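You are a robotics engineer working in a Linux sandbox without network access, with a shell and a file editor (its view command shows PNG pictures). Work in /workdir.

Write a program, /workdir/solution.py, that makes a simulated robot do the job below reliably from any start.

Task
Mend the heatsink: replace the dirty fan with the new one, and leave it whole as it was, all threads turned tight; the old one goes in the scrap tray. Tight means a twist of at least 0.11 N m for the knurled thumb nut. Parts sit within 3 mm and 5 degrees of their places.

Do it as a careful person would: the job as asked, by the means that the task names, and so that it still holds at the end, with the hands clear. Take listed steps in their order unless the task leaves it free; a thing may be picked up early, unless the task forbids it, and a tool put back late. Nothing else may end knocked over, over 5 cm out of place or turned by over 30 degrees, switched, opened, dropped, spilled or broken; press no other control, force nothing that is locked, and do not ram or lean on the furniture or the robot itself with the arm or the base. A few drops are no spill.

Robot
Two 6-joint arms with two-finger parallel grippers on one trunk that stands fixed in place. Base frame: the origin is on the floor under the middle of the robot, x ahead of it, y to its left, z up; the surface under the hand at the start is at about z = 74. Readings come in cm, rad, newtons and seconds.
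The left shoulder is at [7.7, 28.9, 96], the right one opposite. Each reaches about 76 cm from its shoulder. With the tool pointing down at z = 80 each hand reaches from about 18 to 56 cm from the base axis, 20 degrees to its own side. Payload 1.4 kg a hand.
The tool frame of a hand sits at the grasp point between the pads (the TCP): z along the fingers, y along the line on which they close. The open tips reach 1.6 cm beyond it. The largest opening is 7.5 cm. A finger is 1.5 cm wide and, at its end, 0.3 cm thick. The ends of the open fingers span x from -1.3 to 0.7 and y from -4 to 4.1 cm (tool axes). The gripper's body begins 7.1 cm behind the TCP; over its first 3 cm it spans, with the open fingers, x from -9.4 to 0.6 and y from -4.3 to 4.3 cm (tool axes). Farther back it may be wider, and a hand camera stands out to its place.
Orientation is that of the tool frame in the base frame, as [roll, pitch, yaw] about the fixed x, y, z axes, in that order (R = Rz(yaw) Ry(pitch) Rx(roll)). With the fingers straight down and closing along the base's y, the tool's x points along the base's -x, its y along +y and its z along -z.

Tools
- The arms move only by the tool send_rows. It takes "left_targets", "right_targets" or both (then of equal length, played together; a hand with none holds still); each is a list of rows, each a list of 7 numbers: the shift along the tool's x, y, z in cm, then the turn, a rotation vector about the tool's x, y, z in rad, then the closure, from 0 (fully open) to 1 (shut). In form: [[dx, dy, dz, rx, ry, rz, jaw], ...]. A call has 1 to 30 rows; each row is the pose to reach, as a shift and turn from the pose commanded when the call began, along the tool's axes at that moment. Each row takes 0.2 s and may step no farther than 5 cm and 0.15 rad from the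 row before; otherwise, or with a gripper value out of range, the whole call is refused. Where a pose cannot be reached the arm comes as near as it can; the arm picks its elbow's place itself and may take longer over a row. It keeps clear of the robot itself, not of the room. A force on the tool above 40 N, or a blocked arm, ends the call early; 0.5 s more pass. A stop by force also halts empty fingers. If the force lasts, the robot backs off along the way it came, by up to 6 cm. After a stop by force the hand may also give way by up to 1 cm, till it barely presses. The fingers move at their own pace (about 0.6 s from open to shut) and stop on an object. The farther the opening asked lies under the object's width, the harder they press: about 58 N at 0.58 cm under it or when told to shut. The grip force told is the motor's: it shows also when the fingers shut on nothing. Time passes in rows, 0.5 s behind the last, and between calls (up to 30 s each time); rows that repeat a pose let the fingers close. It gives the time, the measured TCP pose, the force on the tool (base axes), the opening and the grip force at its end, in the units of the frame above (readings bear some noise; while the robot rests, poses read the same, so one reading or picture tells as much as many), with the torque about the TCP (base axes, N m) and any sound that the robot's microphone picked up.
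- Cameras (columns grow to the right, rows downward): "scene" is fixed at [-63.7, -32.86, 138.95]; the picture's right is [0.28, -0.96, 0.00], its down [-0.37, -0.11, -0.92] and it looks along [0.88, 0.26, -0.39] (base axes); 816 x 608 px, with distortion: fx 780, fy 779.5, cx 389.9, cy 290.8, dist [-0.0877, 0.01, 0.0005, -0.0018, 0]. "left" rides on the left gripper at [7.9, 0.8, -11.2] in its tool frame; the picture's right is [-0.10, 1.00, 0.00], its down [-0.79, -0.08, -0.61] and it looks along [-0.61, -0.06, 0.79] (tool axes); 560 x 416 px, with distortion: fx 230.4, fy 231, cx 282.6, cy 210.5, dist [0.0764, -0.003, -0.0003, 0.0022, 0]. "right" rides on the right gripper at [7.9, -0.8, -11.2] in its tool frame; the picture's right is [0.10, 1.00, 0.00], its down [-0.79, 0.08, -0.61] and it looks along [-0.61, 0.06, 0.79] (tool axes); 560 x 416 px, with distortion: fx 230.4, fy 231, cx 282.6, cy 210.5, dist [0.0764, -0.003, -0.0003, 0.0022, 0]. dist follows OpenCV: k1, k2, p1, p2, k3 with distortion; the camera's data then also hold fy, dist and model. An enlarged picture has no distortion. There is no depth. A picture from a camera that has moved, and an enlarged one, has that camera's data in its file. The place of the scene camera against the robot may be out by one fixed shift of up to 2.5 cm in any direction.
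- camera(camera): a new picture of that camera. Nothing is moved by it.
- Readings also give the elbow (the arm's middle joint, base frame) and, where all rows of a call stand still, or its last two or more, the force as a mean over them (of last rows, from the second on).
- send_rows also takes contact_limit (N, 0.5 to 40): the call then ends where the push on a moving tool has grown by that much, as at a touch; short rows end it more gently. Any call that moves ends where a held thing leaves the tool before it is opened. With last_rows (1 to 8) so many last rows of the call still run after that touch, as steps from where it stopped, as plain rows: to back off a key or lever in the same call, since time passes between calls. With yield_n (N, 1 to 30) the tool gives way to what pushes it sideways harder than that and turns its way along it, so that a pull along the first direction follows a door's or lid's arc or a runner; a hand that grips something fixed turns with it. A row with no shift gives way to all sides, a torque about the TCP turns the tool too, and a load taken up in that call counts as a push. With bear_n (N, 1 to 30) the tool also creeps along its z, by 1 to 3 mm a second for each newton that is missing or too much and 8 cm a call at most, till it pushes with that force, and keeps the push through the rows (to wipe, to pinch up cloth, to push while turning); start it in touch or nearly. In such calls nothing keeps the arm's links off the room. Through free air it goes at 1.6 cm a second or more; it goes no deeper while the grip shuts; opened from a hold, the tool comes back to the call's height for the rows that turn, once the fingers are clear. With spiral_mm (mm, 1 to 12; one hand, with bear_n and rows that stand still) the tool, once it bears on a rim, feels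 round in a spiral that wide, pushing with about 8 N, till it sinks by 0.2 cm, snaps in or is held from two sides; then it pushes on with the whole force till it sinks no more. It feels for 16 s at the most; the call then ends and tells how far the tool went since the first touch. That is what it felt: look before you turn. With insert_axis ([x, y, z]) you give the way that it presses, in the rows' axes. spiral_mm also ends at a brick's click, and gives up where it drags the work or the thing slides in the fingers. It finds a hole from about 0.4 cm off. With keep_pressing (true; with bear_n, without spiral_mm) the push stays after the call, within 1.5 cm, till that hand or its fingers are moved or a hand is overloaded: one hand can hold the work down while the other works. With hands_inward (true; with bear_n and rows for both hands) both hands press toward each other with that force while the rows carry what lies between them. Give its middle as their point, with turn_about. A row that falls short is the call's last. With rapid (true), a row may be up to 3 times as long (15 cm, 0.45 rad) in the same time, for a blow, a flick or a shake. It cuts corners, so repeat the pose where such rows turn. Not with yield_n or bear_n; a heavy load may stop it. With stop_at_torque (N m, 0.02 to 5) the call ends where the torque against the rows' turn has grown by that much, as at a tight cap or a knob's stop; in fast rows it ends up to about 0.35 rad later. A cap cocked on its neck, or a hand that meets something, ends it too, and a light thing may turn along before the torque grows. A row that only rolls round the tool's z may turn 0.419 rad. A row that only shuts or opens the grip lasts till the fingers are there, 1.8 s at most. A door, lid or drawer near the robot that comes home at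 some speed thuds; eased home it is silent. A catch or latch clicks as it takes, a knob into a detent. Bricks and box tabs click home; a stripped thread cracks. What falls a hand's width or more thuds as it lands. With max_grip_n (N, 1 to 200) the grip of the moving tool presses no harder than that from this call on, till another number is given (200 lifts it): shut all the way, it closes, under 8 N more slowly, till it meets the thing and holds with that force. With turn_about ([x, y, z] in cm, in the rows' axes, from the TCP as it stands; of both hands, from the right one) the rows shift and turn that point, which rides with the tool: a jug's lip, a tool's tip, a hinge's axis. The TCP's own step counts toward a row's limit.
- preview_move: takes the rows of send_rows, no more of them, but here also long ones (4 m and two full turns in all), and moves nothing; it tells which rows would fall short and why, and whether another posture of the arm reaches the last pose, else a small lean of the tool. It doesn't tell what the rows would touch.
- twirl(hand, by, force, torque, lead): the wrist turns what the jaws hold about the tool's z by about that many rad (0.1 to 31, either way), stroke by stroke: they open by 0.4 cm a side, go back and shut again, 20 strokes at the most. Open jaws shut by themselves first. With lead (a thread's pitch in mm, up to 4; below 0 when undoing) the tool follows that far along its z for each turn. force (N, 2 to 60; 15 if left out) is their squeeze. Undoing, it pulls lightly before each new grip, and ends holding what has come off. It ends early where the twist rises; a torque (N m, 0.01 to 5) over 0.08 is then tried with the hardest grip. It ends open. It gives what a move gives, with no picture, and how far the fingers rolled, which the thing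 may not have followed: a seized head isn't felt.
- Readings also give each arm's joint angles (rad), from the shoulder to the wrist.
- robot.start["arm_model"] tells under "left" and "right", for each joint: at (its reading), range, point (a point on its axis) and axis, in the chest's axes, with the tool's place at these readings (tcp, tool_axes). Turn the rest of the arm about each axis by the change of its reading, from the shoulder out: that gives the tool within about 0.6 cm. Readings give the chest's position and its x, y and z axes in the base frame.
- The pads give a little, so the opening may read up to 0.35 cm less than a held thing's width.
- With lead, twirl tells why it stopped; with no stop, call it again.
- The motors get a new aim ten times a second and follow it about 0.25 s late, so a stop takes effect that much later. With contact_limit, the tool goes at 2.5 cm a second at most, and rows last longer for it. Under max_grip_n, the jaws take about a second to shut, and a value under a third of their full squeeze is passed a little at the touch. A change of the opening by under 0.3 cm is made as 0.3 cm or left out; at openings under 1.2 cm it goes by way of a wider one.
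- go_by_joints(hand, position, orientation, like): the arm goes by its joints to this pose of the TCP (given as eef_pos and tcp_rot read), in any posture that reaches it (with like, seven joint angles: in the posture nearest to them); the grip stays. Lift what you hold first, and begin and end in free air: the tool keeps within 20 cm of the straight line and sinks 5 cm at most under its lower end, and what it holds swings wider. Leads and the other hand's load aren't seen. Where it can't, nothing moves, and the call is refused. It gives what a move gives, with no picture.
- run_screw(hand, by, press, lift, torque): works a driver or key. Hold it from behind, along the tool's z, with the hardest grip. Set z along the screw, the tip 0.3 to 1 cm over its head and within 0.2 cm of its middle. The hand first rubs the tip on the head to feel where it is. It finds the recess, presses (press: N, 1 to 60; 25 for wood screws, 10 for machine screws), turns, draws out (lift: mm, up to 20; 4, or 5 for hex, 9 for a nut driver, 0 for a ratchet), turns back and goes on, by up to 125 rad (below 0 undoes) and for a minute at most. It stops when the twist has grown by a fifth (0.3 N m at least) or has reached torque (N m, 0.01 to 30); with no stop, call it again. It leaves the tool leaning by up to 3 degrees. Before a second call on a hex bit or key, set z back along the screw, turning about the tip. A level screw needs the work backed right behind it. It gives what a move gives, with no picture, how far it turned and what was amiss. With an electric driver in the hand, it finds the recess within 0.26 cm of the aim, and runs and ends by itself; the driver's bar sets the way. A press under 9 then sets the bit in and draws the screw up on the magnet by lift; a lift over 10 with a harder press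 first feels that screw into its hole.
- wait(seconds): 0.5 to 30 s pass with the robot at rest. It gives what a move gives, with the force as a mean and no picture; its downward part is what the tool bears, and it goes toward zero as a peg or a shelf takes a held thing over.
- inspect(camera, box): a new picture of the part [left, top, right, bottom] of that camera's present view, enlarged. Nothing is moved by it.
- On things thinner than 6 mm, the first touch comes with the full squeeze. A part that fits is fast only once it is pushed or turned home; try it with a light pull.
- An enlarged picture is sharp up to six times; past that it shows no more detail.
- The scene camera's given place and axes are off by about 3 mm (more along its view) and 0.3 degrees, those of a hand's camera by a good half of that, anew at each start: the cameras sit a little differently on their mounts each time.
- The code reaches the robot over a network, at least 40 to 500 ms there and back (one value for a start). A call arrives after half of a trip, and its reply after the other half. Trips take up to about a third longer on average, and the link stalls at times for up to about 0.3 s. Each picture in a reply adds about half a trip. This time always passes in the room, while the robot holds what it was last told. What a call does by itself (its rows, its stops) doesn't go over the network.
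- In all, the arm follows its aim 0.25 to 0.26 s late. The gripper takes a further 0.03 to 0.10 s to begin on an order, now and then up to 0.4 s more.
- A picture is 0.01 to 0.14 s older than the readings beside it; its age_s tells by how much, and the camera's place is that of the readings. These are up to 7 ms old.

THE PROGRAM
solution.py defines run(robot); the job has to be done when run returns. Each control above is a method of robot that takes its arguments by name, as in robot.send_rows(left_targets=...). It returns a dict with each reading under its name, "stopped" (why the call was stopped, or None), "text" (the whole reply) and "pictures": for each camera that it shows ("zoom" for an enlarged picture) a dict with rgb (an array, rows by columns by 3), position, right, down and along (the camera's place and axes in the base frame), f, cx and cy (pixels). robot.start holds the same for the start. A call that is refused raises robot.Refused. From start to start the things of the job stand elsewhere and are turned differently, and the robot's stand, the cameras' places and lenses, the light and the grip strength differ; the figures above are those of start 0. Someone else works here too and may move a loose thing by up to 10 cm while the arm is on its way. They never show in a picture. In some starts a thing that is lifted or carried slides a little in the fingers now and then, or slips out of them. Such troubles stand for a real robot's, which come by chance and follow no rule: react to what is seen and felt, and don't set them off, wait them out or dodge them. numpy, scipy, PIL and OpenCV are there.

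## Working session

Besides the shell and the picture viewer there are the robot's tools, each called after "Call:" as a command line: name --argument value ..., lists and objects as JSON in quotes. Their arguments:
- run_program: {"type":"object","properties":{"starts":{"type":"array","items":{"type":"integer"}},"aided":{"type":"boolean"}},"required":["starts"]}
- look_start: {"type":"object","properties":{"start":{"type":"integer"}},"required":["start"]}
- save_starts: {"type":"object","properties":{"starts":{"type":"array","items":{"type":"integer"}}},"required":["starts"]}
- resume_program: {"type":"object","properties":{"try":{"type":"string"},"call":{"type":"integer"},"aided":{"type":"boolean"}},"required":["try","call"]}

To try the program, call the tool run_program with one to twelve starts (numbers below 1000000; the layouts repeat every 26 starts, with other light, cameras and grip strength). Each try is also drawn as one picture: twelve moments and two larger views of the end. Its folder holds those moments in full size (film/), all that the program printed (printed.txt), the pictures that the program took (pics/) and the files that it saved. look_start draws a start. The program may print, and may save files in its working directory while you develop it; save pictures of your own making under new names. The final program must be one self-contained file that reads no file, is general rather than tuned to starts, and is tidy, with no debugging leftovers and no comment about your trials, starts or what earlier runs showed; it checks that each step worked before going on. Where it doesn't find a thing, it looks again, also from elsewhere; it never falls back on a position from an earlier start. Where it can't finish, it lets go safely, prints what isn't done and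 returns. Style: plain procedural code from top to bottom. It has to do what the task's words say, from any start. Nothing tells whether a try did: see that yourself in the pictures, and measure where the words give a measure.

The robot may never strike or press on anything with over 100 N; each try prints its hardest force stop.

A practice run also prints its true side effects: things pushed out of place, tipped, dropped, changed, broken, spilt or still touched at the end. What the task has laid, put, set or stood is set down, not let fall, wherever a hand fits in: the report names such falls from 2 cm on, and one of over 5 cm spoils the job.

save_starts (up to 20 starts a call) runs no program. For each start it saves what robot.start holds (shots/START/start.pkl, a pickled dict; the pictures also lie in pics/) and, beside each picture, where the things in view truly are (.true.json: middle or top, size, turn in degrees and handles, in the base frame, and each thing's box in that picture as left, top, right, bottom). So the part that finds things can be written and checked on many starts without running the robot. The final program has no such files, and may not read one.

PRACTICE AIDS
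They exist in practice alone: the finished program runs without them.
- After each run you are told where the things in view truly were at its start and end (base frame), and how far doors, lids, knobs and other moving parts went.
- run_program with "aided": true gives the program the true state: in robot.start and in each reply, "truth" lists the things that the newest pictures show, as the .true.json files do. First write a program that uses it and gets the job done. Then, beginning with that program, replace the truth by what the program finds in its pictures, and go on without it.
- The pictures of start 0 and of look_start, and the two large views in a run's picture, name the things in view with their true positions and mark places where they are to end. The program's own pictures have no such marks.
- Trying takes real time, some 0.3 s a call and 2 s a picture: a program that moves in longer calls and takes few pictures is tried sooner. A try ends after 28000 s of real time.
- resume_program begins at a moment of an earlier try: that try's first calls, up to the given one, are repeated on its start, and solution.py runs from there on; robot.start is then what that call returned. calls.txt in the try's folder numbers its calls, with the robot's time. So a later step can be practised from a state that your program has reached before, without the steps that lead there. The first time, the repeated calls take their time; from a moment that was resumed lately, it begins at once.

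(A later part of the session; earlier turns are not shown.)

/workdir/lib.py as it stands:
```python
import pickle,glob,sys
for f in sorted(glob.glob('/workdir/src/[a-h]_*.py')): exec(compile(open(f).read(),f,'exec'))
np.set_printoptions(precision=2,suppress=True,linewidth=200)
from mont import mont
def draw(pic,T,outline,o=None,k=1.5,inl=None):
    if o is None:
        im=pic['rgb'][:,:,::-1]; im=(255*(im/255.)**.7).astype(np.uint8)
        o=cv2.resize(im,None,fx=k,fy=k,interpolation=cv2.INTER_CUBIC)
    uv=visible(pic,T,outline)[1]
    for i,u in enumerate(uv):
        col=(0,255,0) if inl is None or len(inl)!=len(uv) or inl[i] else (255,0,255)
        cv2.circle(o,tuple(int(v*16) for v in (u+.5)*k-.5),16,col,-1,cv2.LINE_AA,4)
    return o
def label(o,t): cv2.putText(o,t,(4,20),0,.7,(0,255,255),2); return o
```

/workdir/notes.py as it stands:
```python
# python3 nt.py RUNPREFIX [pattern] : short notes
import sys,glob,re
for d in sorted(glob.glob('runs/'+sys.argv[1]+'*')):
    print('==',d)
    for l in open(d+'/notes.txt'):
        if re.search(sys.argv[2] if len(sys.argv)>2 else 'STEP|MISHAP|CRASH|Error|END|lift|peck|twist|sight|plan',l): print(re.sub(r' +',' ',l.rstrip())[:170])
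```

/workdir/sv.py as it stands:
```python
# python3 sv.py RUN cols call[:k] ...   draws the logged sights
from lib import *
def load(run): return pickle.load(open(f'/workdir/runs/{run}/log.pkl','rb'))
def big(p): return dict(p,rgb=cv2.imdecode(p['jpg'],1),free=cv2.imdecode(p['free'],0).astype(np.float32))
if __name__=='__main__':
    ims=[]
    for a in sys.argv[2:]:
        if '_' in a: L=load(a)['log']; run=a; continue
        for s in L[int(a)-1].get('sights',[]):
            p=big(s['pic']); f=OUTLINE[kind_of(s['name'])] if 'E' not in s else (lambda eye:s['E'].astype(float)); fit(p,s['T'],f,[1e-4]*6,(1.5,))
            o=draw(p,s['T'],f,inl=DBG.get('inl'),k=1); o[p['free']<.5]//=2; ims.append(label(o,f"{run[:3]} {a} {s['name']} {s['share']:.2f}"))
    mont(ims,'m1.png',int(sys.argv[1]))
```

Call:
run_program --starts '[342,343,344,345,346,347,348,349,350,351]'

```text
start 342: the program ran to its end; ended at 1733 s after 1017 calls; force stops 0; side effects: none; picture: runs/068_start342/film.png
truly, at the start (base frame, cm): new fan middle [29.0, -19.4, 75.2], turned -148.0 degrees; dust filter middle [48.8, -12.0, 82.6], turned -135.0 degrees; wire guard middle [48.8, -12.0, 83.4], turned -135.0 degrees; knurled thumb nut middle [48.8, -8.5, 84.1], turned -135.0 degrees; knurled thumb nut middle [48.8, -15.6, 84.1], turned -135.0 degrees; dirty fan middle [48.8, -12.0, 81.0], turned -135.0 degrees; cool scrap top [60.5, 2.5, 74.4], turned -135.0 degrees; brown parts box lid flap middle [31.1, -34.6, 74.1], turned to 0.0 degrees (shut 90.0, open 0.0); ribbed parts rest middle [44.2, -30.1, 74.6], turned -135.0 degrees; brown parts box left lid wing middle [17.3, -33.4, 74.1], turned to 0.0 degrees (shut 90.0, open 0.0); copper heatsink middle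 [48.8, -12.0, 78.9], turned -135.0 degrees; brown parts box lid middle [24.6, -41.2, 74.1], turned to 0.0 degrees (shut 90.0, open 0.0); brown parts box right lid wing middle [32.3, -48.5, 74.1], turned to 0.0 degrees (shut 90.0, open 0.0); brown parts box back wall middle [17.7, -48.0, 74.1], turned to -0.0 degrees (shut 90.0, open 0.0); scrap tray middle [60.5, 2.5, 75.7], turned -135.0 degrees; brown parts box right back ear middle [26.0, -56.4, 74.1], turned to 0.0 degrees (shut 90.0, open 0.0)
truly, at the end (base frame, cm): new fan middle [48.8, -12.0, 81.0], turned -135.0 degrees; dust filter middle [48.8, -12.0, 82.6], turned -135.0 degrees; wire guard middle [48.8, -12.0, 83.4], turned -135.0 degrees; knurled thumb nut middle [48.8, -8.5, 84.1], turned 165.0 degrees; knurled thumb nut middle [48.8, -15.6, 84.1], turned -36.0 degrees; dirty fan middle [60.7, 2.3, 75.6], turned -135.0 degrees; cool scrap top [60.5, 2.5, 74.4], turned -135.0 degrees; brown parts box lid flap middle [31.1, -34.6, 74.1], turned to 0.0 degrees (shut 90.0, open 0.0); brown parts box lid middle [24.6, -41.2, 74.1], turned to 0.0 degrees (shut 90.0, open 0.0); brown parts box left lid wing middle [17.3, -33.4, 74.1], turned to 0.0 degrees (shut 90.0, open 0.0); brown parts box right lid wing middle [32.3, -48.5, 74.1], turned to 0.0 degrees (shut 90.0, open 0.0); brown parts box back wall middle [17.7, -48.0, 74.1], turned to -0.0 degrees (shut 90.0, open 0.0); ribbed parts rest middle [44.2, -30.1, 74.6], turned -135.0 degrees; brown parts box right back ear middle [26.0, -56.4, 74.1], turned to 0.0 degrees (shut 90.0, open 0.0); brown parts box middle [10.5, -55.3, 74.1], turned -45.0 degrees; door middle [47.5, 68.7, 99.9], turned to 0.0 degrees (shut 0.0, open 100.0)
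truly, parts that move: brown parts box lid flap turns from 90 (shut) to 0 (open) degrees: 0 at the start, 0 to 0 on the way, 0 at the end; brown parts box left lid wing turns from 90 (shut) to 0 (open) degrees: 0 at the start, 0 to 0 on the way, 0 at the end; brown parts box lid turns from 90 (shut) to 0 (open) degrees: 0 at the start, 0 to 0 on the way, 0 at the end; brown parts box right lid wing turns from 90 (shut) to 0 (open) degrees: 0 at the start, 0 to 0 on the way, 0 at the end; brown parts box back wall turns from 90 (shut) to 0 (open) degrees: -0 at the start, -0 to -0 on the way, -0 at the end; brown parts box right back ear turns from 90 (shut) to 0 (open) degrees: 0 at the start, 0 to 0 on the way, 0 at the end; door turns from 0 (shut) to 100 (open) degrees: 0 at the start, 0 to 0 on the way, 0 at the end; door lever turns from 0 (shut) to 40 (open) degrees: -0 at the start, -0 to -0 on the way, -0 at the end
Trying again: the second nut is not where it was
Trying again: stopped in row 10 (right hand): the held thing left the tool; the commanded pose is now the measured one
Trying again: the second nut has not taken the thread

start 343: the program ran to its end; ended at 1779 s after 925 calls; force stops 0; side effects: none; picture: runs/068_start343/film.png
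truly, at the start (base frame, cm): new fan middle [29.7, -9.4, 75.2], turned -19.0 degrees; dust filter middle [45.3, -1.4, 82.6], turned -135.0 degrees; wire guard middle [45.3, -1.4, 83.4], turned -135.0 degrees; knurled thumb nut middle [45.3, 2.1, 84.1], turned -135.0 degrees; knurled thumb nut middle [45.3, -4.9, 84.1], turned -135.0 degrees; dirty fan middle [45.3, -1.4, 81.0], turned -135.0 degrees; cool scrap top [56.9, 13.1, 74.4], turned -135.0 degrees; ribbed parts rest middle [40.7, -19.4, 74.6], turned -135.0 degrees; copper heatsink middle [45.3, -1.4, 78.9], turned -135.0 degrees; brown parts box lid flap middle [27.6, -24.0, 74.1], turned to 0.0 degrees (shut 90.0, open 0.0); brown parts box left lid wing middle [13.7, -22.8, 74.1], turned to 0.0 degrees (shut 90.0, open 0.0); brown parts box lid middle [21.0, -30.6, 74.1], turned to 0.0 degrees (shut 90.0, open 0.0); brown parts box right lid wing middle [28.8, -37.9, 74.1], turned to 0.0 degrees (shut 90.0, open 0.0); leaflet middle [65.7, -27.5, 87.3], turned -135.0 degrees; scrap tray middle [56.9, 13.1, 75.7], turned -135.0 degrees
truly, at the end (base frame, cm): new fan middle [45.3, -1.4, 81.0], turned -135.0 degrees; dust filter middle [45.3, -1.4, 82.6], turned -135.0 degrees; wire guard middle [45.3, -1.4, 83.4], turned -135.0 degrees; knurled thumb nut middle [45.2, 2.1, 84.1], turned -34.0 degrees; knurled thumb nut middle [45.3, -5.0, 84.1], turned -150.0 degrees; dirty fan middle [56.9, 13.0, 75.6], turned -135.0 degrees; cool scrap top [56.9, 13.1, 74.4], turned -135.0 degrees; brown parts box right lid wing middle [28.8, -37.9, 74.1], turned to 0.0 degrees (shut 90.0, open 0.0); brown parts box lid middle [21.0, -30.6, 74.1], turned to 0.0 degrees (shut 90.0, open 0.0); brown parts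 box right back ear middle [22.4, -45.7, 74.1], turned to 0.0 degrees (shut 90.0, open 0.0); brown parts box lid flap middle [27.6, -24.0, 74.1], turned to 0.0 degrees (shut 90.0, open 0.0); brown parts box back wall middle [14.2, -37.4, 74.1], turned to -0.0 degrees (shut 90.0, open 0.0); brown parts box left lid wing middle [13.7, -22.8, 74.1], turned to 0.0 degrees (shut 90.0, open 0.0); brown parts box right side middle [15.2, -53.0, 74.1], turned to 0.0 degrees (shut 90.0, open 0.0); ribbed parts rest middle [40.7, -19.4, 74.6], turned -135.0 degrees; brown parts box middle [7.0, -44.7, 74.1], turned -45.0 degrees
truly, parts that move: brown parts box lid flap turns from 90 (shut) to 0 (open) degrees: 0 at the start, 0 to 0 on the way, 0 at the end; brown parts box left lid wing turns from 90 (shut) to 0 (open) degrees: 0 at the start, 0 to 0 on the way, 0 at the end; brown parts box lid turns from 90 (shut) to 0 (open) degrees: 0 at the start, 0 to 0 on the way, 0 at the end; brown parts box right lid wing turns from 90 (shut) to 0 (open) degrees: 0 at the start, 0 to 0 on the way, 0 at the end; brown parts box right side turns from 90 (shut) to 0 (open) degrees: 0 at the start, 0 to 0 on the way, 0 at the end; brown parts box right front ear turns from 90 (shut) to 0 (open) degrees: -0 at the start, -0 to -0 on the way, -0 at the end; brown parts box right back ear turns from 90 (shut) to 0 (open) degrees: 0 at the start, 0 to 0 on the way, 0 at the end; brown parts box back wall turns from 90 (shut) to 0 (open) degrees: -0 at the start, -0 to -0 on the way, -0 at the end
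Trying again: stopped in row 5 (right hand): the held thing left the tool; the commanded pose is now the measured one
Trying again: the first nut has not taken the thread
Trying again: stopped in row 18 (left hand): the held thing left the tool; the commanded pose is now the measured one
Trying again: the second nut has not taken the thread

start 344: the program ran to its end; ended at 1446 s after 750 calls; force stops 0; side effects: none; picture: runs/068_start344/film.png
truly, at the start (base frame, cm): new fan middle [23.5, -5.9, 75.2], turned -145.0 degrees; dust filter middle [38.2, -1.4, 82.6], turned -135.0 degrees; wire guard middle [38.2, -1.4, 83.4], turned -135.0 degrees; knurled thumb nut middle [38.2, 2.1, 84.1], turned -135.0 degrees; knurled thumb nut middle [38.2, -4.9, 84.1], turned -135.0 degrees; dirty fan middle [38.2, -1.4, 81.0], turned -135.0 degrees; cool scrap top [49.9, 13.1, 74.4], turned -135.0 degrees; copper heatsink middle [38.2, -1.4, 78.9], turned -135.0 degrees; ribbed parts rest middle [33.6, -19.4, 74.6], turned -135.0 degrees; scrap tray middle [49.9, 13.1, 75.7], turned -135.0 degrees; brown parts box lid flap middle [20.5, -24.0, 74.1], turned to 0.0 degrees (shut 90.0, open 0.0); brown parts box lid middle [14.0, -30.6, 74.1], turned to 0.0 degrees (shut 90.0, open 0.0); brown parts box right lid wing middle [21.7, -37.9, 74.1], turned to 0.0 degrees (shut 90.0, open 0.0); leaflet middle [70.1, -21.6, 87.3], turned -135.0 degrees
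truly, at the end (base frame, cm): new fan middle [38.2, -1.4, 81.0], turned -135.0 degrees; dust filter middle [38.1, -1.4, 82.6], turned -135.0 degrees; wire guard middle [38.1, -1.4, 83.4], turned -135.0 degrees; knurled thumb nut middle [38.2, 2.1, 84.1], turned -159.0 degrees; knurled thumb nut middle [38.2, -5.0, 84.1], turned 176.0 degrees; dirty fan middle [49.5, 13.3, 75.6], turned -135.0 degrees; cool scrap top [49.9, 13.1, 74.4], turned -135.0 degrees; brown parts box right lid wing middle [21.7, -37.9, 74.1], turned to 0.0 degrees (shut 90.0, open 0.0); brown parts box lid middle [14.0, -30.6, 74.1], turned to 0.0 degrees (shut 90.0, open 0.0); brown parts box right back ear middle [15.3, -45.7, 74.1], turned to 0.0 degrees (shut 90.0, open 0.0); brown parts box lid flap middle [20.5, -24.0, 74.1], turned to 0.0 degrees (shut 90.0, open 0.0); ribbed parts rest middle [33.6, -19.4, 74.6], turned -135.0 degrees; leaflet middle [23.6, -68.1, 87.3], turned -135.0 degrees; scrap tray middle [49.9, 13.1, 75.7], turned -135.0 degrees; door middle [36.9, 79.3, 99.9], turned to 0.0 degrees (shut 0.0, open 100.0)
truly, parts that move: brown parts box lid flap turns from 90 (shut) to 0 (open) degrees: 0 at the start, 0 to 0 on the way, 0 at the end; brown parts box lid turns from 90 (shut) to 0 (open) degrees: 0 at the start, 0 to 0 on the way, 0 at the end; brown parts box right lid wing turns from 90 (shut) to 0 (open) degrees: 0 at the start, 0 to 0 on the way, 0 at the end; brown parts box right back ear turns from 90 (shut) to 0 (open) degrees: 0 at the start, 0 to 0 on the way, 0 at the end; door lever turns from 0 (shut) to 40 (open) degrees: -0 at the start, -0 to -0 on the way, -0 at the end; door turns from 0 (shut) to 100 (open) degrees: 0 at the start, 0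 to 0 on the way, 0 at the end

start 345: the program ran to its end; ended at 1473 s after 824 calls; force stops 0; side effects: none; picture: runs/068_start345/film.png
truly, at the start (base frame, cm): new fan middle [19.5, -11.9, 75.2], turned -116.0 degrees; dust filter middle [38.2, -1.4, 82.6], turned -135.0 degrees; wire guard middle [38.2, -1.4, 83.4], turned -135.0 degrees; knurled thumb nut middle [38.2, 2.1, 84.1], turned -135.0 degrees; knurled thumb nut middle [38.2, -4.9, 84.1], turned -135.0 degrees; dirty fan middle [38.2, -1.4, 81.0], turned -135.0 degrees; cool scrap top [49.8, 13.1, 74.4], turned -135.0 degrees; copper heatsink middle [38.2, -1.4, 78.9], turned -135.0 degrees; ribbed parts rest middle [33.6, -19.4, 74.6], turned -135.0 degrees; brown parts box lid flap middle [20.5, -24.0, 74.1], turned to 0.0 degrees (shut 90.0, open 0.0); brown parts box lid middle [14.0, -30.6, 74.1], turned to 0.0 degrees (shut 90.0, open 0.0); brown parts box right lid wing middle [21.7, -37.9, 74.1], turned to 0.0 degrees (shut 90.0, open 0.0); scrap tray middle [49.8, 13.1, 75.7], turned -135.0 degrees; leaflet middle [63.9, -25.7, 87.3], turned -131.0 degrees; brown parts box right back ear middle [15.4, -45.7, 74.1], turned to 0.0 degrees (shut 90.0, open 0.0)
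truly, at the end (base frame, cm): new fan middle [38.2, -1.3, 81.0], turned -135.0 degrees; dust filter middle [38.2, -1.3, 82.6], turned -135.0 degrees; wire guard middle [38.2, -1.3, 83.4], turned -135.0 degrees; knurled thumb nut middle [38.2, 2.1, 84.1], turned -127.0 degrees; knurled thumb nut middle [38.2, -4.9, 84.1], turned -139.0 degrees; dirty fan middle [49.9, 13.2, 75.6], turned -135.0 degrees; cool scrap top [49.8, 13.1, 74.4], turned -135.0 degrees; brown parts box right lid wing middle [21.7, -37.9, 74.1], turned to 0.0 degrees (shut 90.0, open 0.0); brown parts box lid flap middle [20.5, -24.0, 74.1], turned to 0.0 degrees (shut 90.0, open 0.0); brown parts box lid middle [14.0, -30.6, 74.1], turned to 0.0 degrees (shut 90.0, open 0.0); brown parts box right back ear middle [15.4, -45.7, 74.1], turned to 0.0 degrees (shut 90.0, open 0.0); ribbed parts rest middle [33.6, -19.4, 74.6], turned -135.0 degrees; leaflet middle [23.6, -68.1, 87.3], turned -135.0 degrees; brown parts box right side middle [8.2, -53.0, 74.1], turned to 0.0 degrees (shut 90.0, open 0.0); brown parts box middle [-0.1, -44.7, 74.1], turned -45.0 degrees; leaflet middle [63.9, -25.7, 87.3], turned -131.0 degrees
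truly, parts that move: brown parts box lid flap turns from 90 (shut) to 0 (open) degrees: 0 at the start, 0 to 0 on the way, 0 at the end; brown parts box lid turns from 90 (shut) to 0 (open) degrees: 0 at the start, 0 to 0 on the way, 0 at the end; brown parts box right lid wing turns from 90 (shut) to 0 (open) degrees: 0 at the start, 0 to 0 on the way, 0 at the end; brown parts box right back ear turns from 90 (shut) to 0 (open) degrees: 0 at the start, 0 to 0 on the way, 0 at the end; brown parts box right side turns from 90 (shut) to 0 (open) degrees: 0 at the start, 0 to 0 on the way, 0 at the end; door turns from 0 (shut) to 100 (open) degrees: 0 at the start, 0 to 0 on the way, 0 at the end; door lever turns from 0 (shut) to 40 (open) degrees: -0 at the start, -0 to -0 on the way, -0 at the end; brown parts box back wall turns from 90 (shut) to 0 (open) degrees: -0 at the start, -0 to -0 on the way, -0 at the end
Trying again: stopped in row 17 (right hand): the held thing left the tool; the commanded pose is now the measured one

start 346: the program ran to its end; ended at 1417 s after 745 calls; force stops 0; side effects: none; picture: runs/068_start346/film.png
truly, at the start (base frame, cm): new fan middle [25.4, -2.7, 75.2], turned -25.0 degrees; dust filter middle [41.7, 2.1, 82.6], turned -135.0 degrees; wire guard middle [41.7, 2.1, 83.4], turned -135.0 degrees; knurled thumb nut middle [41.7, 5.7, 84.1], turned -135.0 degrees; knurled thumb nut middle [41.7, -1.4, 84.1], turned -135.0 degrees; dirty fan middle [41.7, 2.1, 81.0], turned -135.0 degrees; cool scrap top [53.4, 16.6, 74.4], turned -135.0 degrees; ribbed parts rest middle [37.1, -15.9, 74.6], turned -135.0 degrees; brown parts box lid flap middle [24.0, -20.5, 74.1], turned to 0.0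 degrees (shut 90.0, open 0.0); copper heatsink middle [41.7, 2.1, 78.9], turned -135.0 degrees; brown parts box lid middle [17.5, -27.0, 74.1], turned to 0.0 degrees (shut 90.0, open 0.0); scrap tray middle [53.4, 16.6, 75.7], turned -135.0 degrees; brown parts box right lid wing middle [25.3, -34.3, 74.1], turned to 0.0 degrees (shut 90.0, open 0.0); brown parts box right back ear middle [18.9, -42.2, 74.1], turned to 0.0 degrees (shut 90.0, open 0.0)
truly, at the end (base frame, cm): new fan middle [41.8, 2.1, 81.0], turned -135.0 degrees; dust filter middle [41.8, 2.1, 82.6], turned -135.0 degrees; wire guard middle [41.7, 2.1, 83.4], turned -135.0 degrees; knurled thumb nut middle [41.7, 5.6, 84.1], turned 136.0 degrees; knurled thumb nut middle [41.7, -1.4, 84.1], turned 170.0 degrees; dirty fan middle [53.4, 16.7, 75.6], turned -135.0 degrees; cool scrap top [53.4, 16.6, 74.4], turned -135.0 degrees; brown parts box right lid wing middle [25.3, -34.3, 74.1], turned to 0.0 degrees (shut 90.0, open 0.0); brown parts box right back ear middle [18.9, -42.2, 74.1], turned to 0.0 degrees (shut 90.0, open 0.0); brown parts box lid middle [17.5, -27.0, 74.1], turned to 0.0 degrees (shut 90.0, open 0.0); brown parts box lid flap middle [24.0, -20.5, 74.1], turned to 0.0 degrees (shut 90.0, open 0.0); brown parts box back wall middle [10.6, -33.9, 74.1], turned to -0.0 degrees (shut 90.0, open 0.0); leaflet middle [27.1, -64.6, 87.3], turned -135.0 degrees; ribbed parts rest middle [37.1, -15.9, 74.6], turned -135.0 degrees; door lever middle [60.9, 62.5, 102.1], turned to -0.0 degrees (shut 0.0, open 40.0); scrap tray middle [53.4, 16.6, 75.7], turned -135.0 degrees
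truly, parts that move: brown parts box lid flap turns from 90 (shut) to 0 (open) degrees: 0 at the start, 0 to 0 on the way, 0 at the end; brown parts box lid turns from 90 (shut) to 0 (open) degrees: 0 at the start, 0 to 0 on the way, 0 at the end; brown parts box right lid wing turns from 90 (shut) to 0 (open) degrees: 0 at the start, 0 to 0 on the way, 0 at the end; brown parts box right back ear turns from 90 (shut) to 0 (open) degrees: 0 at the start, 0 to 0 on the way, 0 at the end; brown parts box back wall turns from 90 (shut) to 0 (open) degrees: -0 at the start, -0 to -0 on the way, -0 at the end; brown parts box right side turns from 90 (shut) to 0 (open) degrees: 0 at the start, 0 to 0 on the way, 0 at the end; door lever turns from 0 (shut) to 40 (open) degrees: -0 at the start, -0 to -0 on the way, -0 at the end

start 347: the program ran to its end; ended at 1550 s after 814 calls; force stops 0; side effects: none; picture: runs/068_start347/film.png
truly, at the start (base frame, cm): new fan middle [26.9, -15.5, 75.2], turned 131.0 degrees; dust filter middle [45.3, -8.5, 82.6], turned -135.0 degrees; wire guard middle [45.3, -8.5, 83.4], turned -135.0 degrees; knurled thumb nut middle [45.3, -4.9, 84.1], turned -135.0 degrees; knurled thumb nut middle [45.3, -12.0, 84.1], turned -135.0 degrees; dirty fan middle [45.3, -8.5, 81.0], turned -135.0 degrees; cool scrap top [56.9, 6.0, 74.4], turned -135.0 degrees; ribbed parts rest middle [40.7, -26.5, 74.6], turned -135.0 degrees; brown parts box lid flap middle [27.6, -31.1, 74.1], turned to 0.0 degrees (shut 90.0, open 0.0); copper heatsink middle [45.3, -8.5, 78.9], turned -135.0 degrees; brown parts box lid middle [21.0, -37.6, 74.1], turned to 0.0 degrees (shut 90.0, open 0.0); brown parts box left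 lid wing middle [13.7, -29.9, 74.1], turned to 0.0 degrees (shut 90.0, open 0.0); brown parts box right lid wing middle [28.8, -45.0, 74.1], turned to 0.0 degrees (shut 90.0, open 0.0); scrap tray middle [56.9, 6.0, 75.7], turned -135.0 degrees; brown parts box back wall middle [14.2, -44.5, 74.1], turned to -0.0 degrees (shut 90.0, open 0.0); brown parts box right back ear middle [22.4, -52.8, 74.1], turned to 0.0 degrees (shut 90.0, open 0.0)
truly, at the end (base frame, cm): new fan middle [45.3, -8.4, 81.0], turned -135.0 degrees; dust filter middle [45.2, -8.4, 82.6], turned -135.0 degrees; wire guard middle [45.2, -8.4, 83.4], turned -135.0 degrees; knurled thumb nut middle [45.2, -4.9, 84.1], turned -138.0 degrees; knurled thumb nut middle [45.2, -12.0, 84.1], turned 78.0 degrees; dirty fan middle [57.1, 6.2, 75.6], turned -135.0 degrees; cool scrap top [56.9, 6.0, 74.4], turned -135.0 degrees; brown parts box lid flap middle [27.6, -31.1, 74.1], turned to 0.0 degrees (shut 90.0, open 0.0); brown parts box lid middle [21.0, -37.6, 74.1], turned to 0.0 degrees (shut 90.0, open 0.0); brown parts box right lid wing middle [28.8, -45.0, 74.1], turned to 0.0 degrees (shut 90.0, open 0.0); ribbed parts rest middle [40.7, -26.5, 74.6], turned -135.0 degrees; brown parts box left lid wing middle [13.7, -29.9, 74.1], turned to 0.0 degrees (shut 90.0, open 0.0); brown parts box back wall middle [14.2, -44.5, 74.1], turned to -0.0 degrees (shut 90.0, open 0.0); brown parts box right back ear middle [22.4, -52.8, 74.1], turned to 0.0 degrees (shut 90.0, open 0.0); door middle [44.0, 72.3, 99.9], turned to 0.0 degrees (shut 0.0, open 100.0); brown parts box right side middle [15.2, -60.0, 74.1], turned to 0.0 degrees (shut 90.0, open 0.0)
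truly, parts that move: brown parts box lid flap turns from 90 (shut) to 0 (open) degrees: 0 at the start, 0 to 0 on the way, 0 at the end; brown parts box lid turns from 90 (shut) to 0 (open) degrees: 0 at the start, 0 to 0 on the way, 0 at the end; brown parts box left lid wing turns from 90 (shut) to 0 (open) degrees: 0 at the start, 0 to 0 on the way, 0 at the end; brown parts box right lid wing turns from 90 (shut) to 0 (open) degrees: 0 at the start, 0 to 0 on the way, 0 at the end; brown parts box back wall turns from 90 (shut) to 0 (open) degrees: -0 at the start, -0 to -0 on the way, -0 at the end; brown parts box right back ear turns from 90 (shut) to 0 (open) degrees: 0 at the start, 0 to 0 on the way, 0 at the end; door turns from 0 (shut) to 100 (open) degrees: 0 at the start, 0 to 0 on the way, 0 at the end; door lever turns from 0 (shut) to 40 (open) degrees: -0 at the start, -0 to -0 on the way, -0 at the end
Trying again: the second nut is not where it was
Trying again: the fingers did not close well on the second nut
Trying again: the second nut is not where it was

start 348: the program ran to its end; ended at 1725 s after 901 calls; force stops 0; side effects: none; picture: runs/068_start348/film.png
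truly, at the start (base frame, cm): new fan middle [30.5, 0.9, 75.2], turned 121.0 degrees; dust filter middle [45.3, 5.7, 82.6], turned -135.0 degrees; wire guard middle [45.3, 5.7, 83.4], turned -135.0 degrees; knurled thumb nut middle [45.3, 9.2, 84.1], turned -135.0 degrees; knurled thumb nut middle [45.3, 2.1, 84.1], turned -135.0 degrees; dirty fan middle [45.3, 5.7, 81.0], turned -135.0 degrees; cool scrap top [56.9, 20.2, 74.4], turned -135.0 degrees; brown parts box lid flap middle [27.6, -17.0, 74.1], turned to 0.0 degrees (shut 90.0, open 0.0); ribbed parts rest middle [40.7, -12.4, 74.6], turned -135.0 degrees; brown parts box left lid wing middle [13.7, -15.8, 74.1], turned to 0.0 degrees (shut 90.0, open 0.0); brown parts box lid middle [21.0, -23.5, 74.1], turned to 0.0 degrees (shut 90.0, open 0.0); copper heatsink middle [45.3, 5.7, 78.9], turned -135.0 degrees; scrap tray middle [56.9, 20.2, 75.7], turned -135.0 degrees; brown parts box right lid wing middle [28.8, -30.8, 74.1], turned to 0.0 degrees (shut 90.0, open 0.0); brown parts box back wall middle [14.2, -30.4, 74.1], turned to -0.0 degrees (shut 90.0, open 0.0); brown parts box right back ear middle [22.4, -38.7, 74.1], turned to 0.0 degrees (shut 90.0, open 0.0)
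truly, at the end (base frame, cm): new fan middle [46.1, 5.7, 81.0], turned -130.0 degrees; dust filter middle [46.1, 5.7, 82.6], turned -129.0 degrees; wire guard middle [46.1, 5.6, 83.4], turned -129.0 degrees; knurled thumb nut middle [45.7, 9.2, 84.1], turned 156.0 degrees; knurled thumb nut middle [46.4, 2.2, 84.1], turned -77.0 degrees; dirty fan middle [56.9, 20.3, 75.6], turned -135.0 degrees; cool scrap top [56.9, 20.2, 74.4], turned -135.0 degrees; brown parts box right lid wing middle [28.8, -30.8, 74.1], turned to 0.0 degrees (shut 90.0, open 0.0); brown parts box right back ear middle [22.4, -38.7, 74.1], turned to 0.0 degrees (shut 90.0, open 0.0); leaflet middle [30.7, -61.1, 87.3], turned -135.0 degrees; brown parts box lid middle [21.0, -23.5, 74.1], turned to 0.0 degrees (shut 90.0, open 0.0); brown parts box back wall middle [14.2, -30.4, 74.1], turned to -0.0 degrees (shut 90.0, open 0.0); brown parts box right side middle [15.2, -45.9, 74.1], turned to 0.0 degrees (shut 90.0, open 0.0); brown parts box lid flap middle [27.6, -17.0, 74.1], turned to 0.0 degrees (shut 90.0, open 0.0); brown parts box left lid wing middle [13.7, -15.8, 74.1], turned to 0.0 degrees (shut 90.0, open 0.0); ribbed parts rest middle [40.7, -12.4, 74.6], turned -135.0 degrees
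truly, parts that move: brown parts box lid flap turns from 90 (shut) to 0 (open) degrees: 0 at the start, 0 to 0 on the way, 0 at the end; brown parts box left lid wing turns from 90 (shut) to 0 (open) degrees: 0 at the start, 0 to 0 on the way, 0 at the end; brown parts box lid turns from 90 (shut) to 0 (open) degrees: 0 at the start, 0 to 0 on the way, 0 at the end; brown parts box right lid wing turns from 90 (shut) to 0 (open) degrees: 0 at the start, 0 to 0 on the way, 0 at the end; brown parts box back wall turns from 90 (shut) to 0 (open) degrees: -0 at the start, -0 to -0 on the way, -0 at the end; brown parts box right back ear turns from 90 (shut) to 0 (open) degrees: 0 at the start, 0 to 0 on the way, 0 at the end; brown parts box right side turns from 90 (shut) to 0 (open) degrees: 0 at the start, 0 to 0 on the way, 0 at the end
Trying again: stopped in row 17 (left hand): the held thing left the tool; the commanded pose is now the measured one
Trying again: the heatsink has moved

start 349: the program ran to its end; ended at 1896 s after 904 calls; force stops 0; side effects: none; picture: runs/068_start349/film.png
truly, at the start (base frame, cm): new fan middle [33.5, -15.9, 75.2], turned 44.0 degrees; dust filter middle [48.8, -12.0, 82.6], turned -135.0 degrees; wire guard middle [48.8, -12.0, 83.4], turned -135.0 degrees; knurled thumb nut middle [48.8, -8.5, 84.1], turned -135.0 degrees; knurled thumb nut middle [48.8, -15.6, 84.1], turned -135.0 degrees; dirty fan middle [48.8, -12.0, 81.0], turned -135.0 degrees; cool scrap top [60.5, 2.5, 74.4], turned -135.0 degrees; brown parts box lid flap middle [31.1, -34.6, 74.1], turned to 0.0 degrees (shut 90.0, open 0.0); ribbed parts rest middle [44.2, -30.1, 74.6], turned -135.0 degrees; copper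 heatsink middle [48.8, -12.0, 78.9], turned -135.0 degrees; brown parts box left lid wing middle [17.3, -33.4, 74.1], turned to 0.0 degrees (shut 90.0, open 0.0); brown parts box lid middle [24.6, -41.2, 74.1], turned to 0.0 degrees (shut 90.0, open 0.0); brown parts box right lid wing middle [32.3, -48.5, 74.1], turned to 0.0 degrees (shut 90.0, open 0.0); scrap tray middle [60.5, 2.5, 75.7], turned -135.0 degrees; brown parts box right back ear middle [26.0, -56.4, 74.1], turned to 0.0 degrees (shut 90.0, open 0.0); leaflet middle [69.4, -41.2, 87.3], turned -142.0 degrees
truly, at the end (base frame, cm): new fan middle [48.7, -12.0, 81.0], turned -135.0 degrees; dust filter middle [48.7, -12.0, 82.6], turned -135.0 degrees; wire guard middle [48.7, -12.1, 83.4], turned -135.0 degrees; knurled thumb nut middle [48.7, -8.5, 84.1], turned 124.0 degrees; knurled thumb nut middle [48.7, -15.6, 84.1], turned 93.0 degrees; dirty fan middle [60.3, 2.9, 75.6], turned -133.0 degrees; cool scrap top [60.0, 3.1, 74.4], turned -133.0 degrees; brown parts box lid flap middle [31.1, -34.6, 74.1], turned to 0.0 degrees (shut 90.0, open 0.0); brown parts box lid middle [24.6, -41.2, 74.1], turned to 0.0 degrees (shut 90.0, open 0.0); brown parts box left lid wing middle [17.3, -33.4, 74.1], turned to 0.0 degrees (shut 90.0, open 0.0); brown parts box right lid wing middle [32.3, -48.5, 74.1], turned to 0.0 degrees (shut 90.0, open 0.0); brown parts box back wall middle [17.7, -48.0, 74.1], turned to -0.0 degrees (shut 90.0, open 0.0); ribbed parts rest middle [44.2, -30.1, 74.6], turned -135.0 degrees; brown parts box right back ear middle [26.0, -56.4, 74.1], turned to 0.0 degrees (shut 90.0, open 0.0); brown parts box middle [10.5, -55.3, 74.1], turned -45.0 degrees; door middle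 [47.5, 68.7, 99.9], turned to 0.0 degrees (shut 0.0, open 100.0)
truly, parts that move: brown parts box lid flap turns from 90 (shut) to 0 (open) degrees: 0 at the start, 0 to 0 on the way, 0 at the end; brown parts box left lid wing turns from 90 (shut) to 0 (open) degrees: 0 at the start, 0 to 0 on the way, 0 at the end; brown parts box lid turns from 90 (shut) to 0 (open) degrees: 0 at the start, 0 to 0 on the way, 0 at the end; brown parts box right lid wing turns from 90 (shut) to 0 (open) degrees: 0 at the start, 0 to 0 on the way, 0 at the end; brown parts box right back ear turns from 90 (shut) to 0 (open) degrees: 0 at the start, 0 to 0 on the way, 0 at the end; brown parts box back wall turns from 90 (shut) to 0 (open) degrees: -0 at the start, -0 to -0 on the way, -0 at the end; door turns from 0 (shut) to 100 (open) degrees: 0 at the start, 0 to 0 on the way, 0 at the end; door lever turns from 0 (shut) to 40 (open) degrees: -0 at the start, -0 to -0 on the way, -0 at the end
Trying again: the fingers did not close well on the guard

start 350: the program ran to its end; ended at 1509 s after 727 calls; force stops 0; side effects: none; picture: runs/068_start350/film.png
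truly, at the start (base frame, cm): new fan middle [21.1, -5.9, 75.2], turned -68.0 degrees; dust filter middle [38.2, -1.4, 82.6], turned -135.0 degrees; wire guard middle [38.2, -1.4, 83.4], turned -135.0 degrees; knurled thumb nut middle [38.2, 2.1, 84.1], turned -135.0 degrees; knurled thumb nut middle [38.2, -4.9, 84.1], turned -135.0 degrees; dirty fan middle [38.2, -1.4, 81.0], turned -135.0 degrees; cool scrap top [49.8, 13.1, 74.4], turned -135.0 degrees; ribbed parts rest middle [33.6, -19.4, 74.6], turned -135.0 degrees; copper heatsink middle [38.2, -1.4, 78.9], turned -135.0 degrees; brown parts box lid flap middle [20.5, -24.0, 74.1], turned to 0.0 degrees (shut 90.0, open 0.0); scrap tray middle [49.8, 13.1, 75.7], turned -135.0 degrees; brown parts box lid middle [14.0, -30.6, 74.1], turned to 0.0 degrees (shut 90.0, open 0.0); brown parts box right lid wing middle [21.7, -37.9, 74.1], turned to 0.0 degrees (shut 90.0, open 0.0); leaflet middle [68.8, -19.3, 87.3], turned -126.0 degrees
truly, at the end (base frame, cm): new fan middle [38.2, -1.5, 81.0], turned -135.0 degrees; dust filter middle [38.1, -1.5, 82.6], turned -135.0 degrees; wire guard middle [38.1, -1.4, 83.4], turned -135.0 degrees; knurled thumb nut middle [38.2, 2.1, 84.1], turned -130.0 degrees; knurled thumb nut middle [38.1, -5.0, 84.1], turned -92.0 degrees; dirty fan middle [49.9, 13.0, 75.6], turned -135.0 degrees; cool scrap top [49.8, 13.1, 74.4], turned -135.0 degrees; brown parts box right lid wing middle [21.7, -37.9, 74.1], turned to 0.0 degrees (shut 90.0, open 0.0); brown parts box lid flap middle [20.5, -24.0, 74.1], turned to 0.0 degrees (shut 90.0, open 0.0); brown parts box lid middle [14.0, -30.6, 74.1], turned to 0.0 degrees (shut 90.0, open 0.0); brown parts box right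 back ear middle [15.4, -45.7, 74.1], turned to 0.0 degrees (shut 90.0, open 0.0); ribbed parts rest middle [33.6, -19.4, 74.6], turned -135.0 degrees; brown parts box right side middle [8.2, -53.0, 74.1], turned to 0.0 degrees (shut 90.0, open 0.0); leaflet middle [23.6, -68.1, 87.3], turned -135.0 degrees; door lever middle [57.3, 58.9, 102.1], turned to -0.0 degrees (shut 0.0, open 40.0); door middle [36.9, 79.3, 99.9], turned to 0.0 degrees (shut 0.0, open 100.0)
truly, parts that move: brown parts box lid flap turns from 90 (shut) to 0 (open) degrees: 0 at the start, 0 to 0 on the way, 0 at the end; brown parts box lid turns from 90 (shut) to 0 (open) degrees: 0 at the start, 0 to 0 on the way, 0 at the end; brown parts box right lid wing turns from 90 (shut) to 0 (open) degrees: 0 at the start, 0 to 0 on the way, 0 at the end; brown parts box right back ear turns from 90 (shut) to 0 (open) degrees: 0 at the start, 0 to 0 on the way, 0 at the end; door lever turns from 0 (shut) to 40 (open) degrees: -0 at the start, -0 to -0 on the way, -0 at the end; door turns from 0 (shut) to 100 (open) degrees: 0 at the start, 0 to 0 on the way, 0 at the end; brown parts box right side turns from 90 (shut) to 0 (open) degrees: 0 at the start, 0 to 0 on the way, 0 at the end
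Trying again: left hand out of reach, approached as far as the arm can
Trying again: left hand out of reach, approached as far as the arm can

start 351: the program ran to its end; ended at 1370 s after 693 calls; force stops 0; side effects: none; picture: runs/068_start351/film.png
truly, at the start (base frame, cm): new fan middle [30.8, -13.4, 75.2], turned -34.0 degrees; dust filter middle [45.3, -8.5, 82.6], turned -135.0 degrees; wire guard middle [45.3, -8.5, 83.4], turned -135.0 degrees; knurled thumb nut middle [45.3, -4.9, 84.1], turned -135.0 degrees; knurled thumb nut middle [45.3, -12.0, 84.1], turned -135.0 degrees; dirty fan middle [45.3, -8.5, 81.0], turned -135.0 degrees; cool scrap top [56.9, 6.0, 74.4], turned -135.0 degrees; ribbed parts rest middle [40.7, -26.5, 74.6], turned -135.0 degrees; brown parts box lid flap middle [27.6, -31.1, 74.1], turned to 0.0 degrees (shut 90.0, open 0.0); copper heatsink middle [45.3, -8.5, 78.9], turned -135.0 degrees; brown parts box lid middle [21.0, -37.6, 74.1], turned to 0.0 degrees (shut 90.0, open 0.0); brown parts box right lid wing middle [28.8, -45.0, 74.1], turned to 0.0 degrees (shut 90.0, open 0.0); brown parts box left lid wing middle [13.7, -29.9, 74.1], turned to 0.0 degrees (shut 90.0, open 0.0); leaflet middle [65.7, -37.3, 87.3], turned -143.0 degrees; brown parts box back wall middle [14.2, -44.5, 74.1], turned to -0.0 degrees (shut 90.0, open 0.0); scrap tray middle [56.9, 6.0, 75.7], turned -135.0 degrees
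truly, at the end (base frame, cm): new fan middle [45.3, -8.5, 81.0], turned -135.0 degrees; dust filter middle [45.3, -8.5, 82.6], turned -135.0 degrees; wire guard middle [45.3, -8.4, 83.4], turned -135.0 degrees; knurled thumb nut middle [45.3, -4.9, 84.1], turned 171.0 degrees; knurled thumb nut middle [45.3, -12.0, 84.1], turned -154.0 degrees; dirty fan middle [57.0, 6.0, 75.6], turned -135.0 degrees; cool scrap top [56.9, 6.0, 74.4], turned -135.0 degrees; brown parts box lid flap middle [27.6, -31.1, 74.1], turned to 0.0 degrees (shut 90.0, open 0.0); brown parts box lid middle [21.0, -37.6, 74.1], turned to 0.0 degrees (shut 90.0, open 0.0); brown parts box right lid wing middle [28.8, -45.0, 74.1], turned to 0.0 degrees (shut 90.0, open 0.0); brown parts box left lid wing middle [13.7, -29.9, 74.1], turned to 0.0 degrees (shut 90.0, open 0.0); brown parts box back wall middle [14.2, -44.5, 74.1], turned to -0.0 degrees (shut 90.0, open 0.0); ribbed parts rest middle [40.7, -26.5, 74.6], turned -135.0 degrees; brown parts box right back ear middle [22.4, -52.8, 74.1], turned to 0.0 degrees (shut 90.0, open 0.0); brown parts box middle [7.0, -51.7, 74.1], turned -45.0 degrees; brown parts box right side middle [15.2, -60.0, 74.1], turned to 0.0 degrees (shut 90.0, open 0.0)
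truly, parts that move: brown parts box lid flap turns from 90 (shut) to 0 (open) degrees: 0 at the start, 0 to 0 on the way, 0 at the end; brown parts box lid turns from 90 (shut) to 0 (open) degrees: 0 at the start, 0 to 0 on the way, 0 at the end; brown parts box right lid wing turns from 90 (shut) to 0 (open) degrees: 0 at the start, 0 to 0 on the way, 0 at the end; brown parts box left lid wing turns from 90 (shut) to 0 (open) degrees: 0 at the start, 0 to 0 on the way, 0 at the end; brown parts box back wall turns from 90 (shut) to 0 (open) degrees: -0 at the start, -0 to -0 on the way, -0 at the end; brown parts box right back ear turns from 90 (shut) to 0 (open) degrees: 0 at the start, 0 to 0 on the way, 0 at the end; brown parts box right side turns from 90 (shut) to 0 (open) degrees: 0 at the start, 0 to 0 on the way, 0 at the end; door turns from 0 (shut) to 100 (open) degrees: 0 at the start, 0 to 0 on the way, 0 at the end
```

```bash
cd /workdir; python3 notes.py 068 'MISHAP|twist|END|hunt' | cut -c1-190
```

```text
== runs/068_start342
[682] twist 0.01 [0.11 0.17 0.14 0.21 0.25]
[687] MISHAP the second nut is not where it was @ put_on_nut start_nut fetch locate
[695] hunt second nut 0.62 [44.3 -1.99 74.86] 90
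[710] MISHAP stopped in row 10 (right hand): the held thing left the tool; the commanded pose is now the measured one @ put_on_nut find_upright stand stand_nut lay fetch 
[721] hunt second nut 0.61 [43.12 -0.14 74.84] 90
[814] MISHAP the second nut has not taken the thread @ put_on_nut start_nut
[1010] twist 0.00 [0.17 0.12 0.18 0.21 0.21]
[1017] END 1793.46 92.20
== runs/068_start343
[446] MISHAP stopped in row 5 (right hand): the held thing left the tool; the commanded pose is now the measured one @ put_on_nut start_nut thread_on travel go send
[456] hunt first nut 0.30 [40.44 2.59 75.89] 90
[457] hunt first nut 0.46 [30.98 1.25 74.24] 0
[458] hunt first nut 0.25 [46.03 6.68 75.2 ] 90
[463] hunt first nut 0.48 [30.94 1.02 76.29] 179
[464] hunt first nut 0.42 [25.46 2.25 75.21] 90
[465] hunt first nut 0.37 [35.46 -9.48 76. ] 89
[468] hunt first nut 0.41 [40.63 1.67 75.88] 89
[469] hunt first nut 0.50 [30.83 1.32 74.3 ] 0
[470] hunt first nut 0.32 [46.08 6.69 75.2 ] 90
[473] hunt first nut 0.55 [30.86 1.07 75.97] 179
[539] MISHAP the first nut has not taken the thread @ put_on_nut start_nut
[698] MISHAP stopped in row 18 (left hand): the held thing left the tool; the commanded pose is now the measured one @ put_on_nut tighten run_down send
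[739] twist -0.01 [0.15 0.21 0.21]
[776] MISHAP the second nut has not taken the thread @ put_on_nut start_nut
[918] twist 0.04 [0.11 0.11 0.13 0.13 0.08 0.17 0.18 0.21 0.27]
[925] END 1757.78 94.80
== runs/068_start344
[577] twist 0.00 [0.16 0.16 0.17 0.17]
[743] twist 0.04 [0.21 0.1 0.13 0.19 0.12 0.1 0.24]
[750] END 1413.96 39.86
== runs/068_start345
[618] MISHAP stopped in row 17 (right hand): the held thing left the tool; the commanded pose is now the measured one @ put_on_nut tighten run_down send
[667] twist -0.02 [0.14 0.19 0.13 0.19 0.23 0.31]
[817] twist 0.05 [0.07 0.1 0.12 0.14 0.1 0.2 0.23 0.22]
[824] END 1465.00 44.71
== runs/068_start346
[587] twist 0.04 [0.02 0.07 0.15 0.21 0.18 0.18 0.19]
[738] twist 0.03 [0.17 0.22 0.1 0.11 0.22]
[745] END 1373.56 39.85
== runs/068_start347
[570] twist -0.01 [0.03 0.06 0.19 0.23 0.23]
[575] MISHAP the second nut is not where it was @ put_on_nut start_nut fetch locate
[583] hunt second nut 0.29 [42.42 -6.98 75.21] 89
[584] hunt second nut 0.65 [43.31 1.43 74.99] 89
[617] MISHAP the fingers did not close well on the second nut @ put_on_nut start_nut fetch
[624] MISHAP the second nut is not where it was @ put_on_nut start_nut fetch locate
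[630] hunt second nut 0.62 [30.54 -5.91 76.01] 179
[807] twist 0.01 [0.2 0.23 0.15 0.14 0.25]
[814] END 1483.83 89.47
== runs/068_start348
[626] MISHAP stopped in row 17 (left hand): the held thing left the tool; the commanded pose is now the measured one @ put_on_nut tighten run_down send
[678] twist 0.02 [0.12 0.15 0.08 0.17 0.18 0.22 0.25]
[724] MISHAP the heatsink has moved @ put_on_nut tighten come_to_nut see_sink
[894] twist -0.01 [0.12 0.09 0.1 0.03 0.09 0.13 0.08 0.05 0.1 0.18 0.2 0.14 0.3 0.26]
[901] END 1699.58 45.17
== runs/068_start349
[261] MISHAP the fingers did not close well on the guard @ set_aside lay fetch
[697] twist 0.01 [0.12 0.17 0.22 0.15 0.12 0.08 0.08 0.09 0.05 0.11 0.09 0.08 0.09 0.08 0.07 0.13 0.33]
[883] twist 0.04 [0.11 0.13 0.13 0.18 0.15 0.14 0.2 0.06 0.09 0.15 0.17 0.14 0.07 0.1 0.07 0.06 0.09 0.07 0.06 0.05 0.11 0.25 0.12]
[897] twist 0.04 [0.07 0.3 0.25]
[904] END 1991.45 49.61
== runs/068_start350
[321] MISHAP left hand out of reach, approached as far as the arm can @ mount fetch settle send
[323] MISHAP left hand out of reach, approached as far as the arm can @ recover lift send
[576] twist -0.01 [0.19 0.17 0.2 0.23]
[720] twist 0.03 [0.08 0.12 0.17 0.2 0.21 0.23]
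[727] END 1500.89 43.97
== runs/068_start351
[544] twist 0.01 [0.2 0.14 0.23 0.17 0.1 0.17 0.25]
[686] twist 0.04 [0.09 0.14 0.12 0.21 0.24]
[693] END 1351.48 39.61
```

```bash
cd /workdir; grep -n "stroke\|twist\|STEP tighten" runs/068_start349/notes.txt | tail -62 | cut -c1-120 | awk '{printf "%s | ", $0; if (NR%2==0) print ""}'; cat > t40.py <<'E'
from sv import *
L=load(sys.argv[1])['log']
for i in range(int(sys.argv[2]),int(sys.argv[3])+1):
    l=L[i-1]; r=l['r']; h=sys.argv[4]
    if h+'_torque' in r: print(i,l['name'][:4],'j6 %.3f'%r[h+'_joint angles'][6],'tq',r[h+'_torque'],'F',r[h+'_wrist_force'],'o',r[h+'_opening'],r[h+'_finger_force'],[v for k,v in r.items() if 'sound' in k] or '')
E
python3 calls.py 068_start349 660 661 | cut -c1-60
```

```text
13:[36]   stroke [-0.03  0.   -0.55] 0.70 0.01 0.02 | 14:[43]   stroke [ 0.07 -0.01 -0.37] 0.77 0.02 0.03 | 
15:[51]   stroke [ 0.05 -0.01  0.  ] 0.75 0.00 0.00 | 16:[58]   stroke [ 0.05 -0.01  0.35] 0.77 -0.02 0.01 | 
17:[65]   stroke [ 0.09 -0.02  0.62] 0.81 0.02 0.03 | 18:[72]   stroke [ 0.02 -0.    0.92] 0.80 0.01 0.03 | 
19:[80]   stroke [-0.03  0.    1.28] 0.81 -0.01 0.01 | 20:[87]   stroke [ 0.1  -0.02  1.58] 0.84 0.00 0.02 | 
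21:[95]   stroke [ 0.06 -0.01  1.96] 0.75 -0.01 0.01 | 22:[102]   stroke [ 0.06 -0.01  2.22] 0.71 -0.04 0.05 | 
23:[112]   stroke [ 0.11 -0.02  2.58] 0.73 -0.03 0.00 | 24:[121]   stroke [ 0.12 -0.02  2.87] 0.77 0.01 0.01 | 
25:[128]   stroke [ 0.08 -0.01  3.23] 0.77 0.01 0.02 | 31:[148]   stroke [-0.03  0.02 -0.05] 0.89 0.01 0.02 | 
32:[155]   stroke [ 0.03 -0.02  0.35] 0.91 0.02 0.02 | 33:[163]   stroke [ 0.03 -0.02  0.75] 0.89 0.01 0.02 | 
34:[170]   stroke [ 0.03 -0.02  1.19] 0.89 0.00 0.01 | 35:[177]   stroke [ 0.02 -0.01  1.53] 0.89 -0.02 -0.01 | 
36:[184]   stroke [ 0.02 -0.01  1.95] 0.86 -0.03 0.00 | 37:[193]   stroke [ 0.03 -0.02  2.33] 0.90 0.01 0.03 | 
38:[201]   stroke [ 0.02 -0.01  2.73] 0.88 -0.01 0.01 | 39:[208]   stroke [ 0.02 -0.01  3.1 ] 0.88 0.01 0.02 | 
41:[219]   stroke [ 0.03 -0.02  3.48] 0.88 -0.03 0.00 | 43:[233]   stroke [ 0.03 -0.02  3.88] 0.88 -0.02 0.00 | 
177:[520] STEP tighten the first nut 893 None | 186:[557]   stroke [ 0.51 -0.2   4.41] 0.80 0.01 0.08 | 
187:[563]   stroke [ 0.45 -0.17  4.03] 0.73 0.01 0.08 | 188:[570]   stroke [ 0.48 -0.19  3.72] 0.75 -0.02 0.08 | 
189:[578]   stroke [ 0.41 -0.15  3.3 ] 0.73 -0.01 0.06 | 190:[585]   stroke [ 0.4  -0.16  3.12] 0.75 0.01 0.06 | 
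191:[594]   stroke [ 0.35 -0.13  2.72] 0.63 0.00 0.06 | 192:[602]   stroke [ 0.51 -0.19  2.39] 0.82 0.00 0.08 | 
193:[610]   stroke [ 0.4  -0.15  2.04] 0.79 0.01 0.07 | 194:[617]   stroke [ 0.39 -0.15  1.8 ] 0.83 0.03 0.04 | 
195:[625]   stroke [ 0.36 -0.14  1.44] 0.71 -0.02 0.04 | 196:[632]   stroke [ 0.43 -0.17  1.19] 0.79 -0.02 0.05 | 
197:[639]   stroke [ 0.36 -0.14  0.62] 0.81 0.05 0.11 | 198:[647]   stroke [ 0.41 -0.16  0.49] 0.78 -0.02 -0.02 | 
199:[654]   stroke [ 0.52 -0.2   0.48] 0.83 -0.02 0.20 | 200:[697]   twist 0.01 [0.12 0.17 0.22 0.15 0.12 0.08 0.08 0.09 0.05 0.11 0.09 0.08 0.09 0.08 0.07 0.13 0.33] | 
201:[699] STEP tighten the second nut 1384 1445.80 | 211:[743]   stroke [ 0.56 -0.14  4.16] 0.75 -0.02 0.00 | 
212:[751]   stroke [ 0.6  -0.16  3.72] 0.74 0.01 0.04 | 213:[758]   stroke [ 0.48 -0.12  3.25] 0.74 0.01 0.01 | 
214:[765]   stroke [ 0.55 -0.14  2.93] 0.74 0.03 0.06 | 215:[772]   stroke [ 0.72 -0.18  2.49] 0.75 -0.03 0.03 | 
216:[782]   stroke [ 0.58 -0.14  2.19] 0.72 0.03 0.05 | 217:[789]   stroke [ 0.61 -0.15  1.66] 0.83 0.02 0.09 | 
218:[796]   stroke [ 0.48 -0.12  1.34] 0.83 0.03 0.05 | 219:[805]   stroke [ 0.57 -0.14  0.88] 0.82 0.02 0.07 | 
220:[812]   stroke [ 0.52 -0.13  0.6 ] 0.83 0.01 0.13 | 221:[819]   stroke [ 0.56 -0.15  0.23] 0.78 0.00 0.22 | 
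222:[829]   stroke [ 0.49 -0.13  0.24] 0.83 -0.02 0.12 | 223:[883]   twist 0.04 [0.11 0.13 0.13 0.18 0.15 0.14 0.2  0.06 0.09 0.15 0.17 0.14 0.07 0.1  0.07 0.06 0.09 0.07 0.06 0 | 
224:[897]   twist 0.04 [0.07 0.3  0.25] | 660 send_rows right 2 pos [48.51, -8.52, 85.75] cmd [48.7  -
661 send_rows right 2 pos [48.29, -8.57, 85.56] cmd [48.67 -
```

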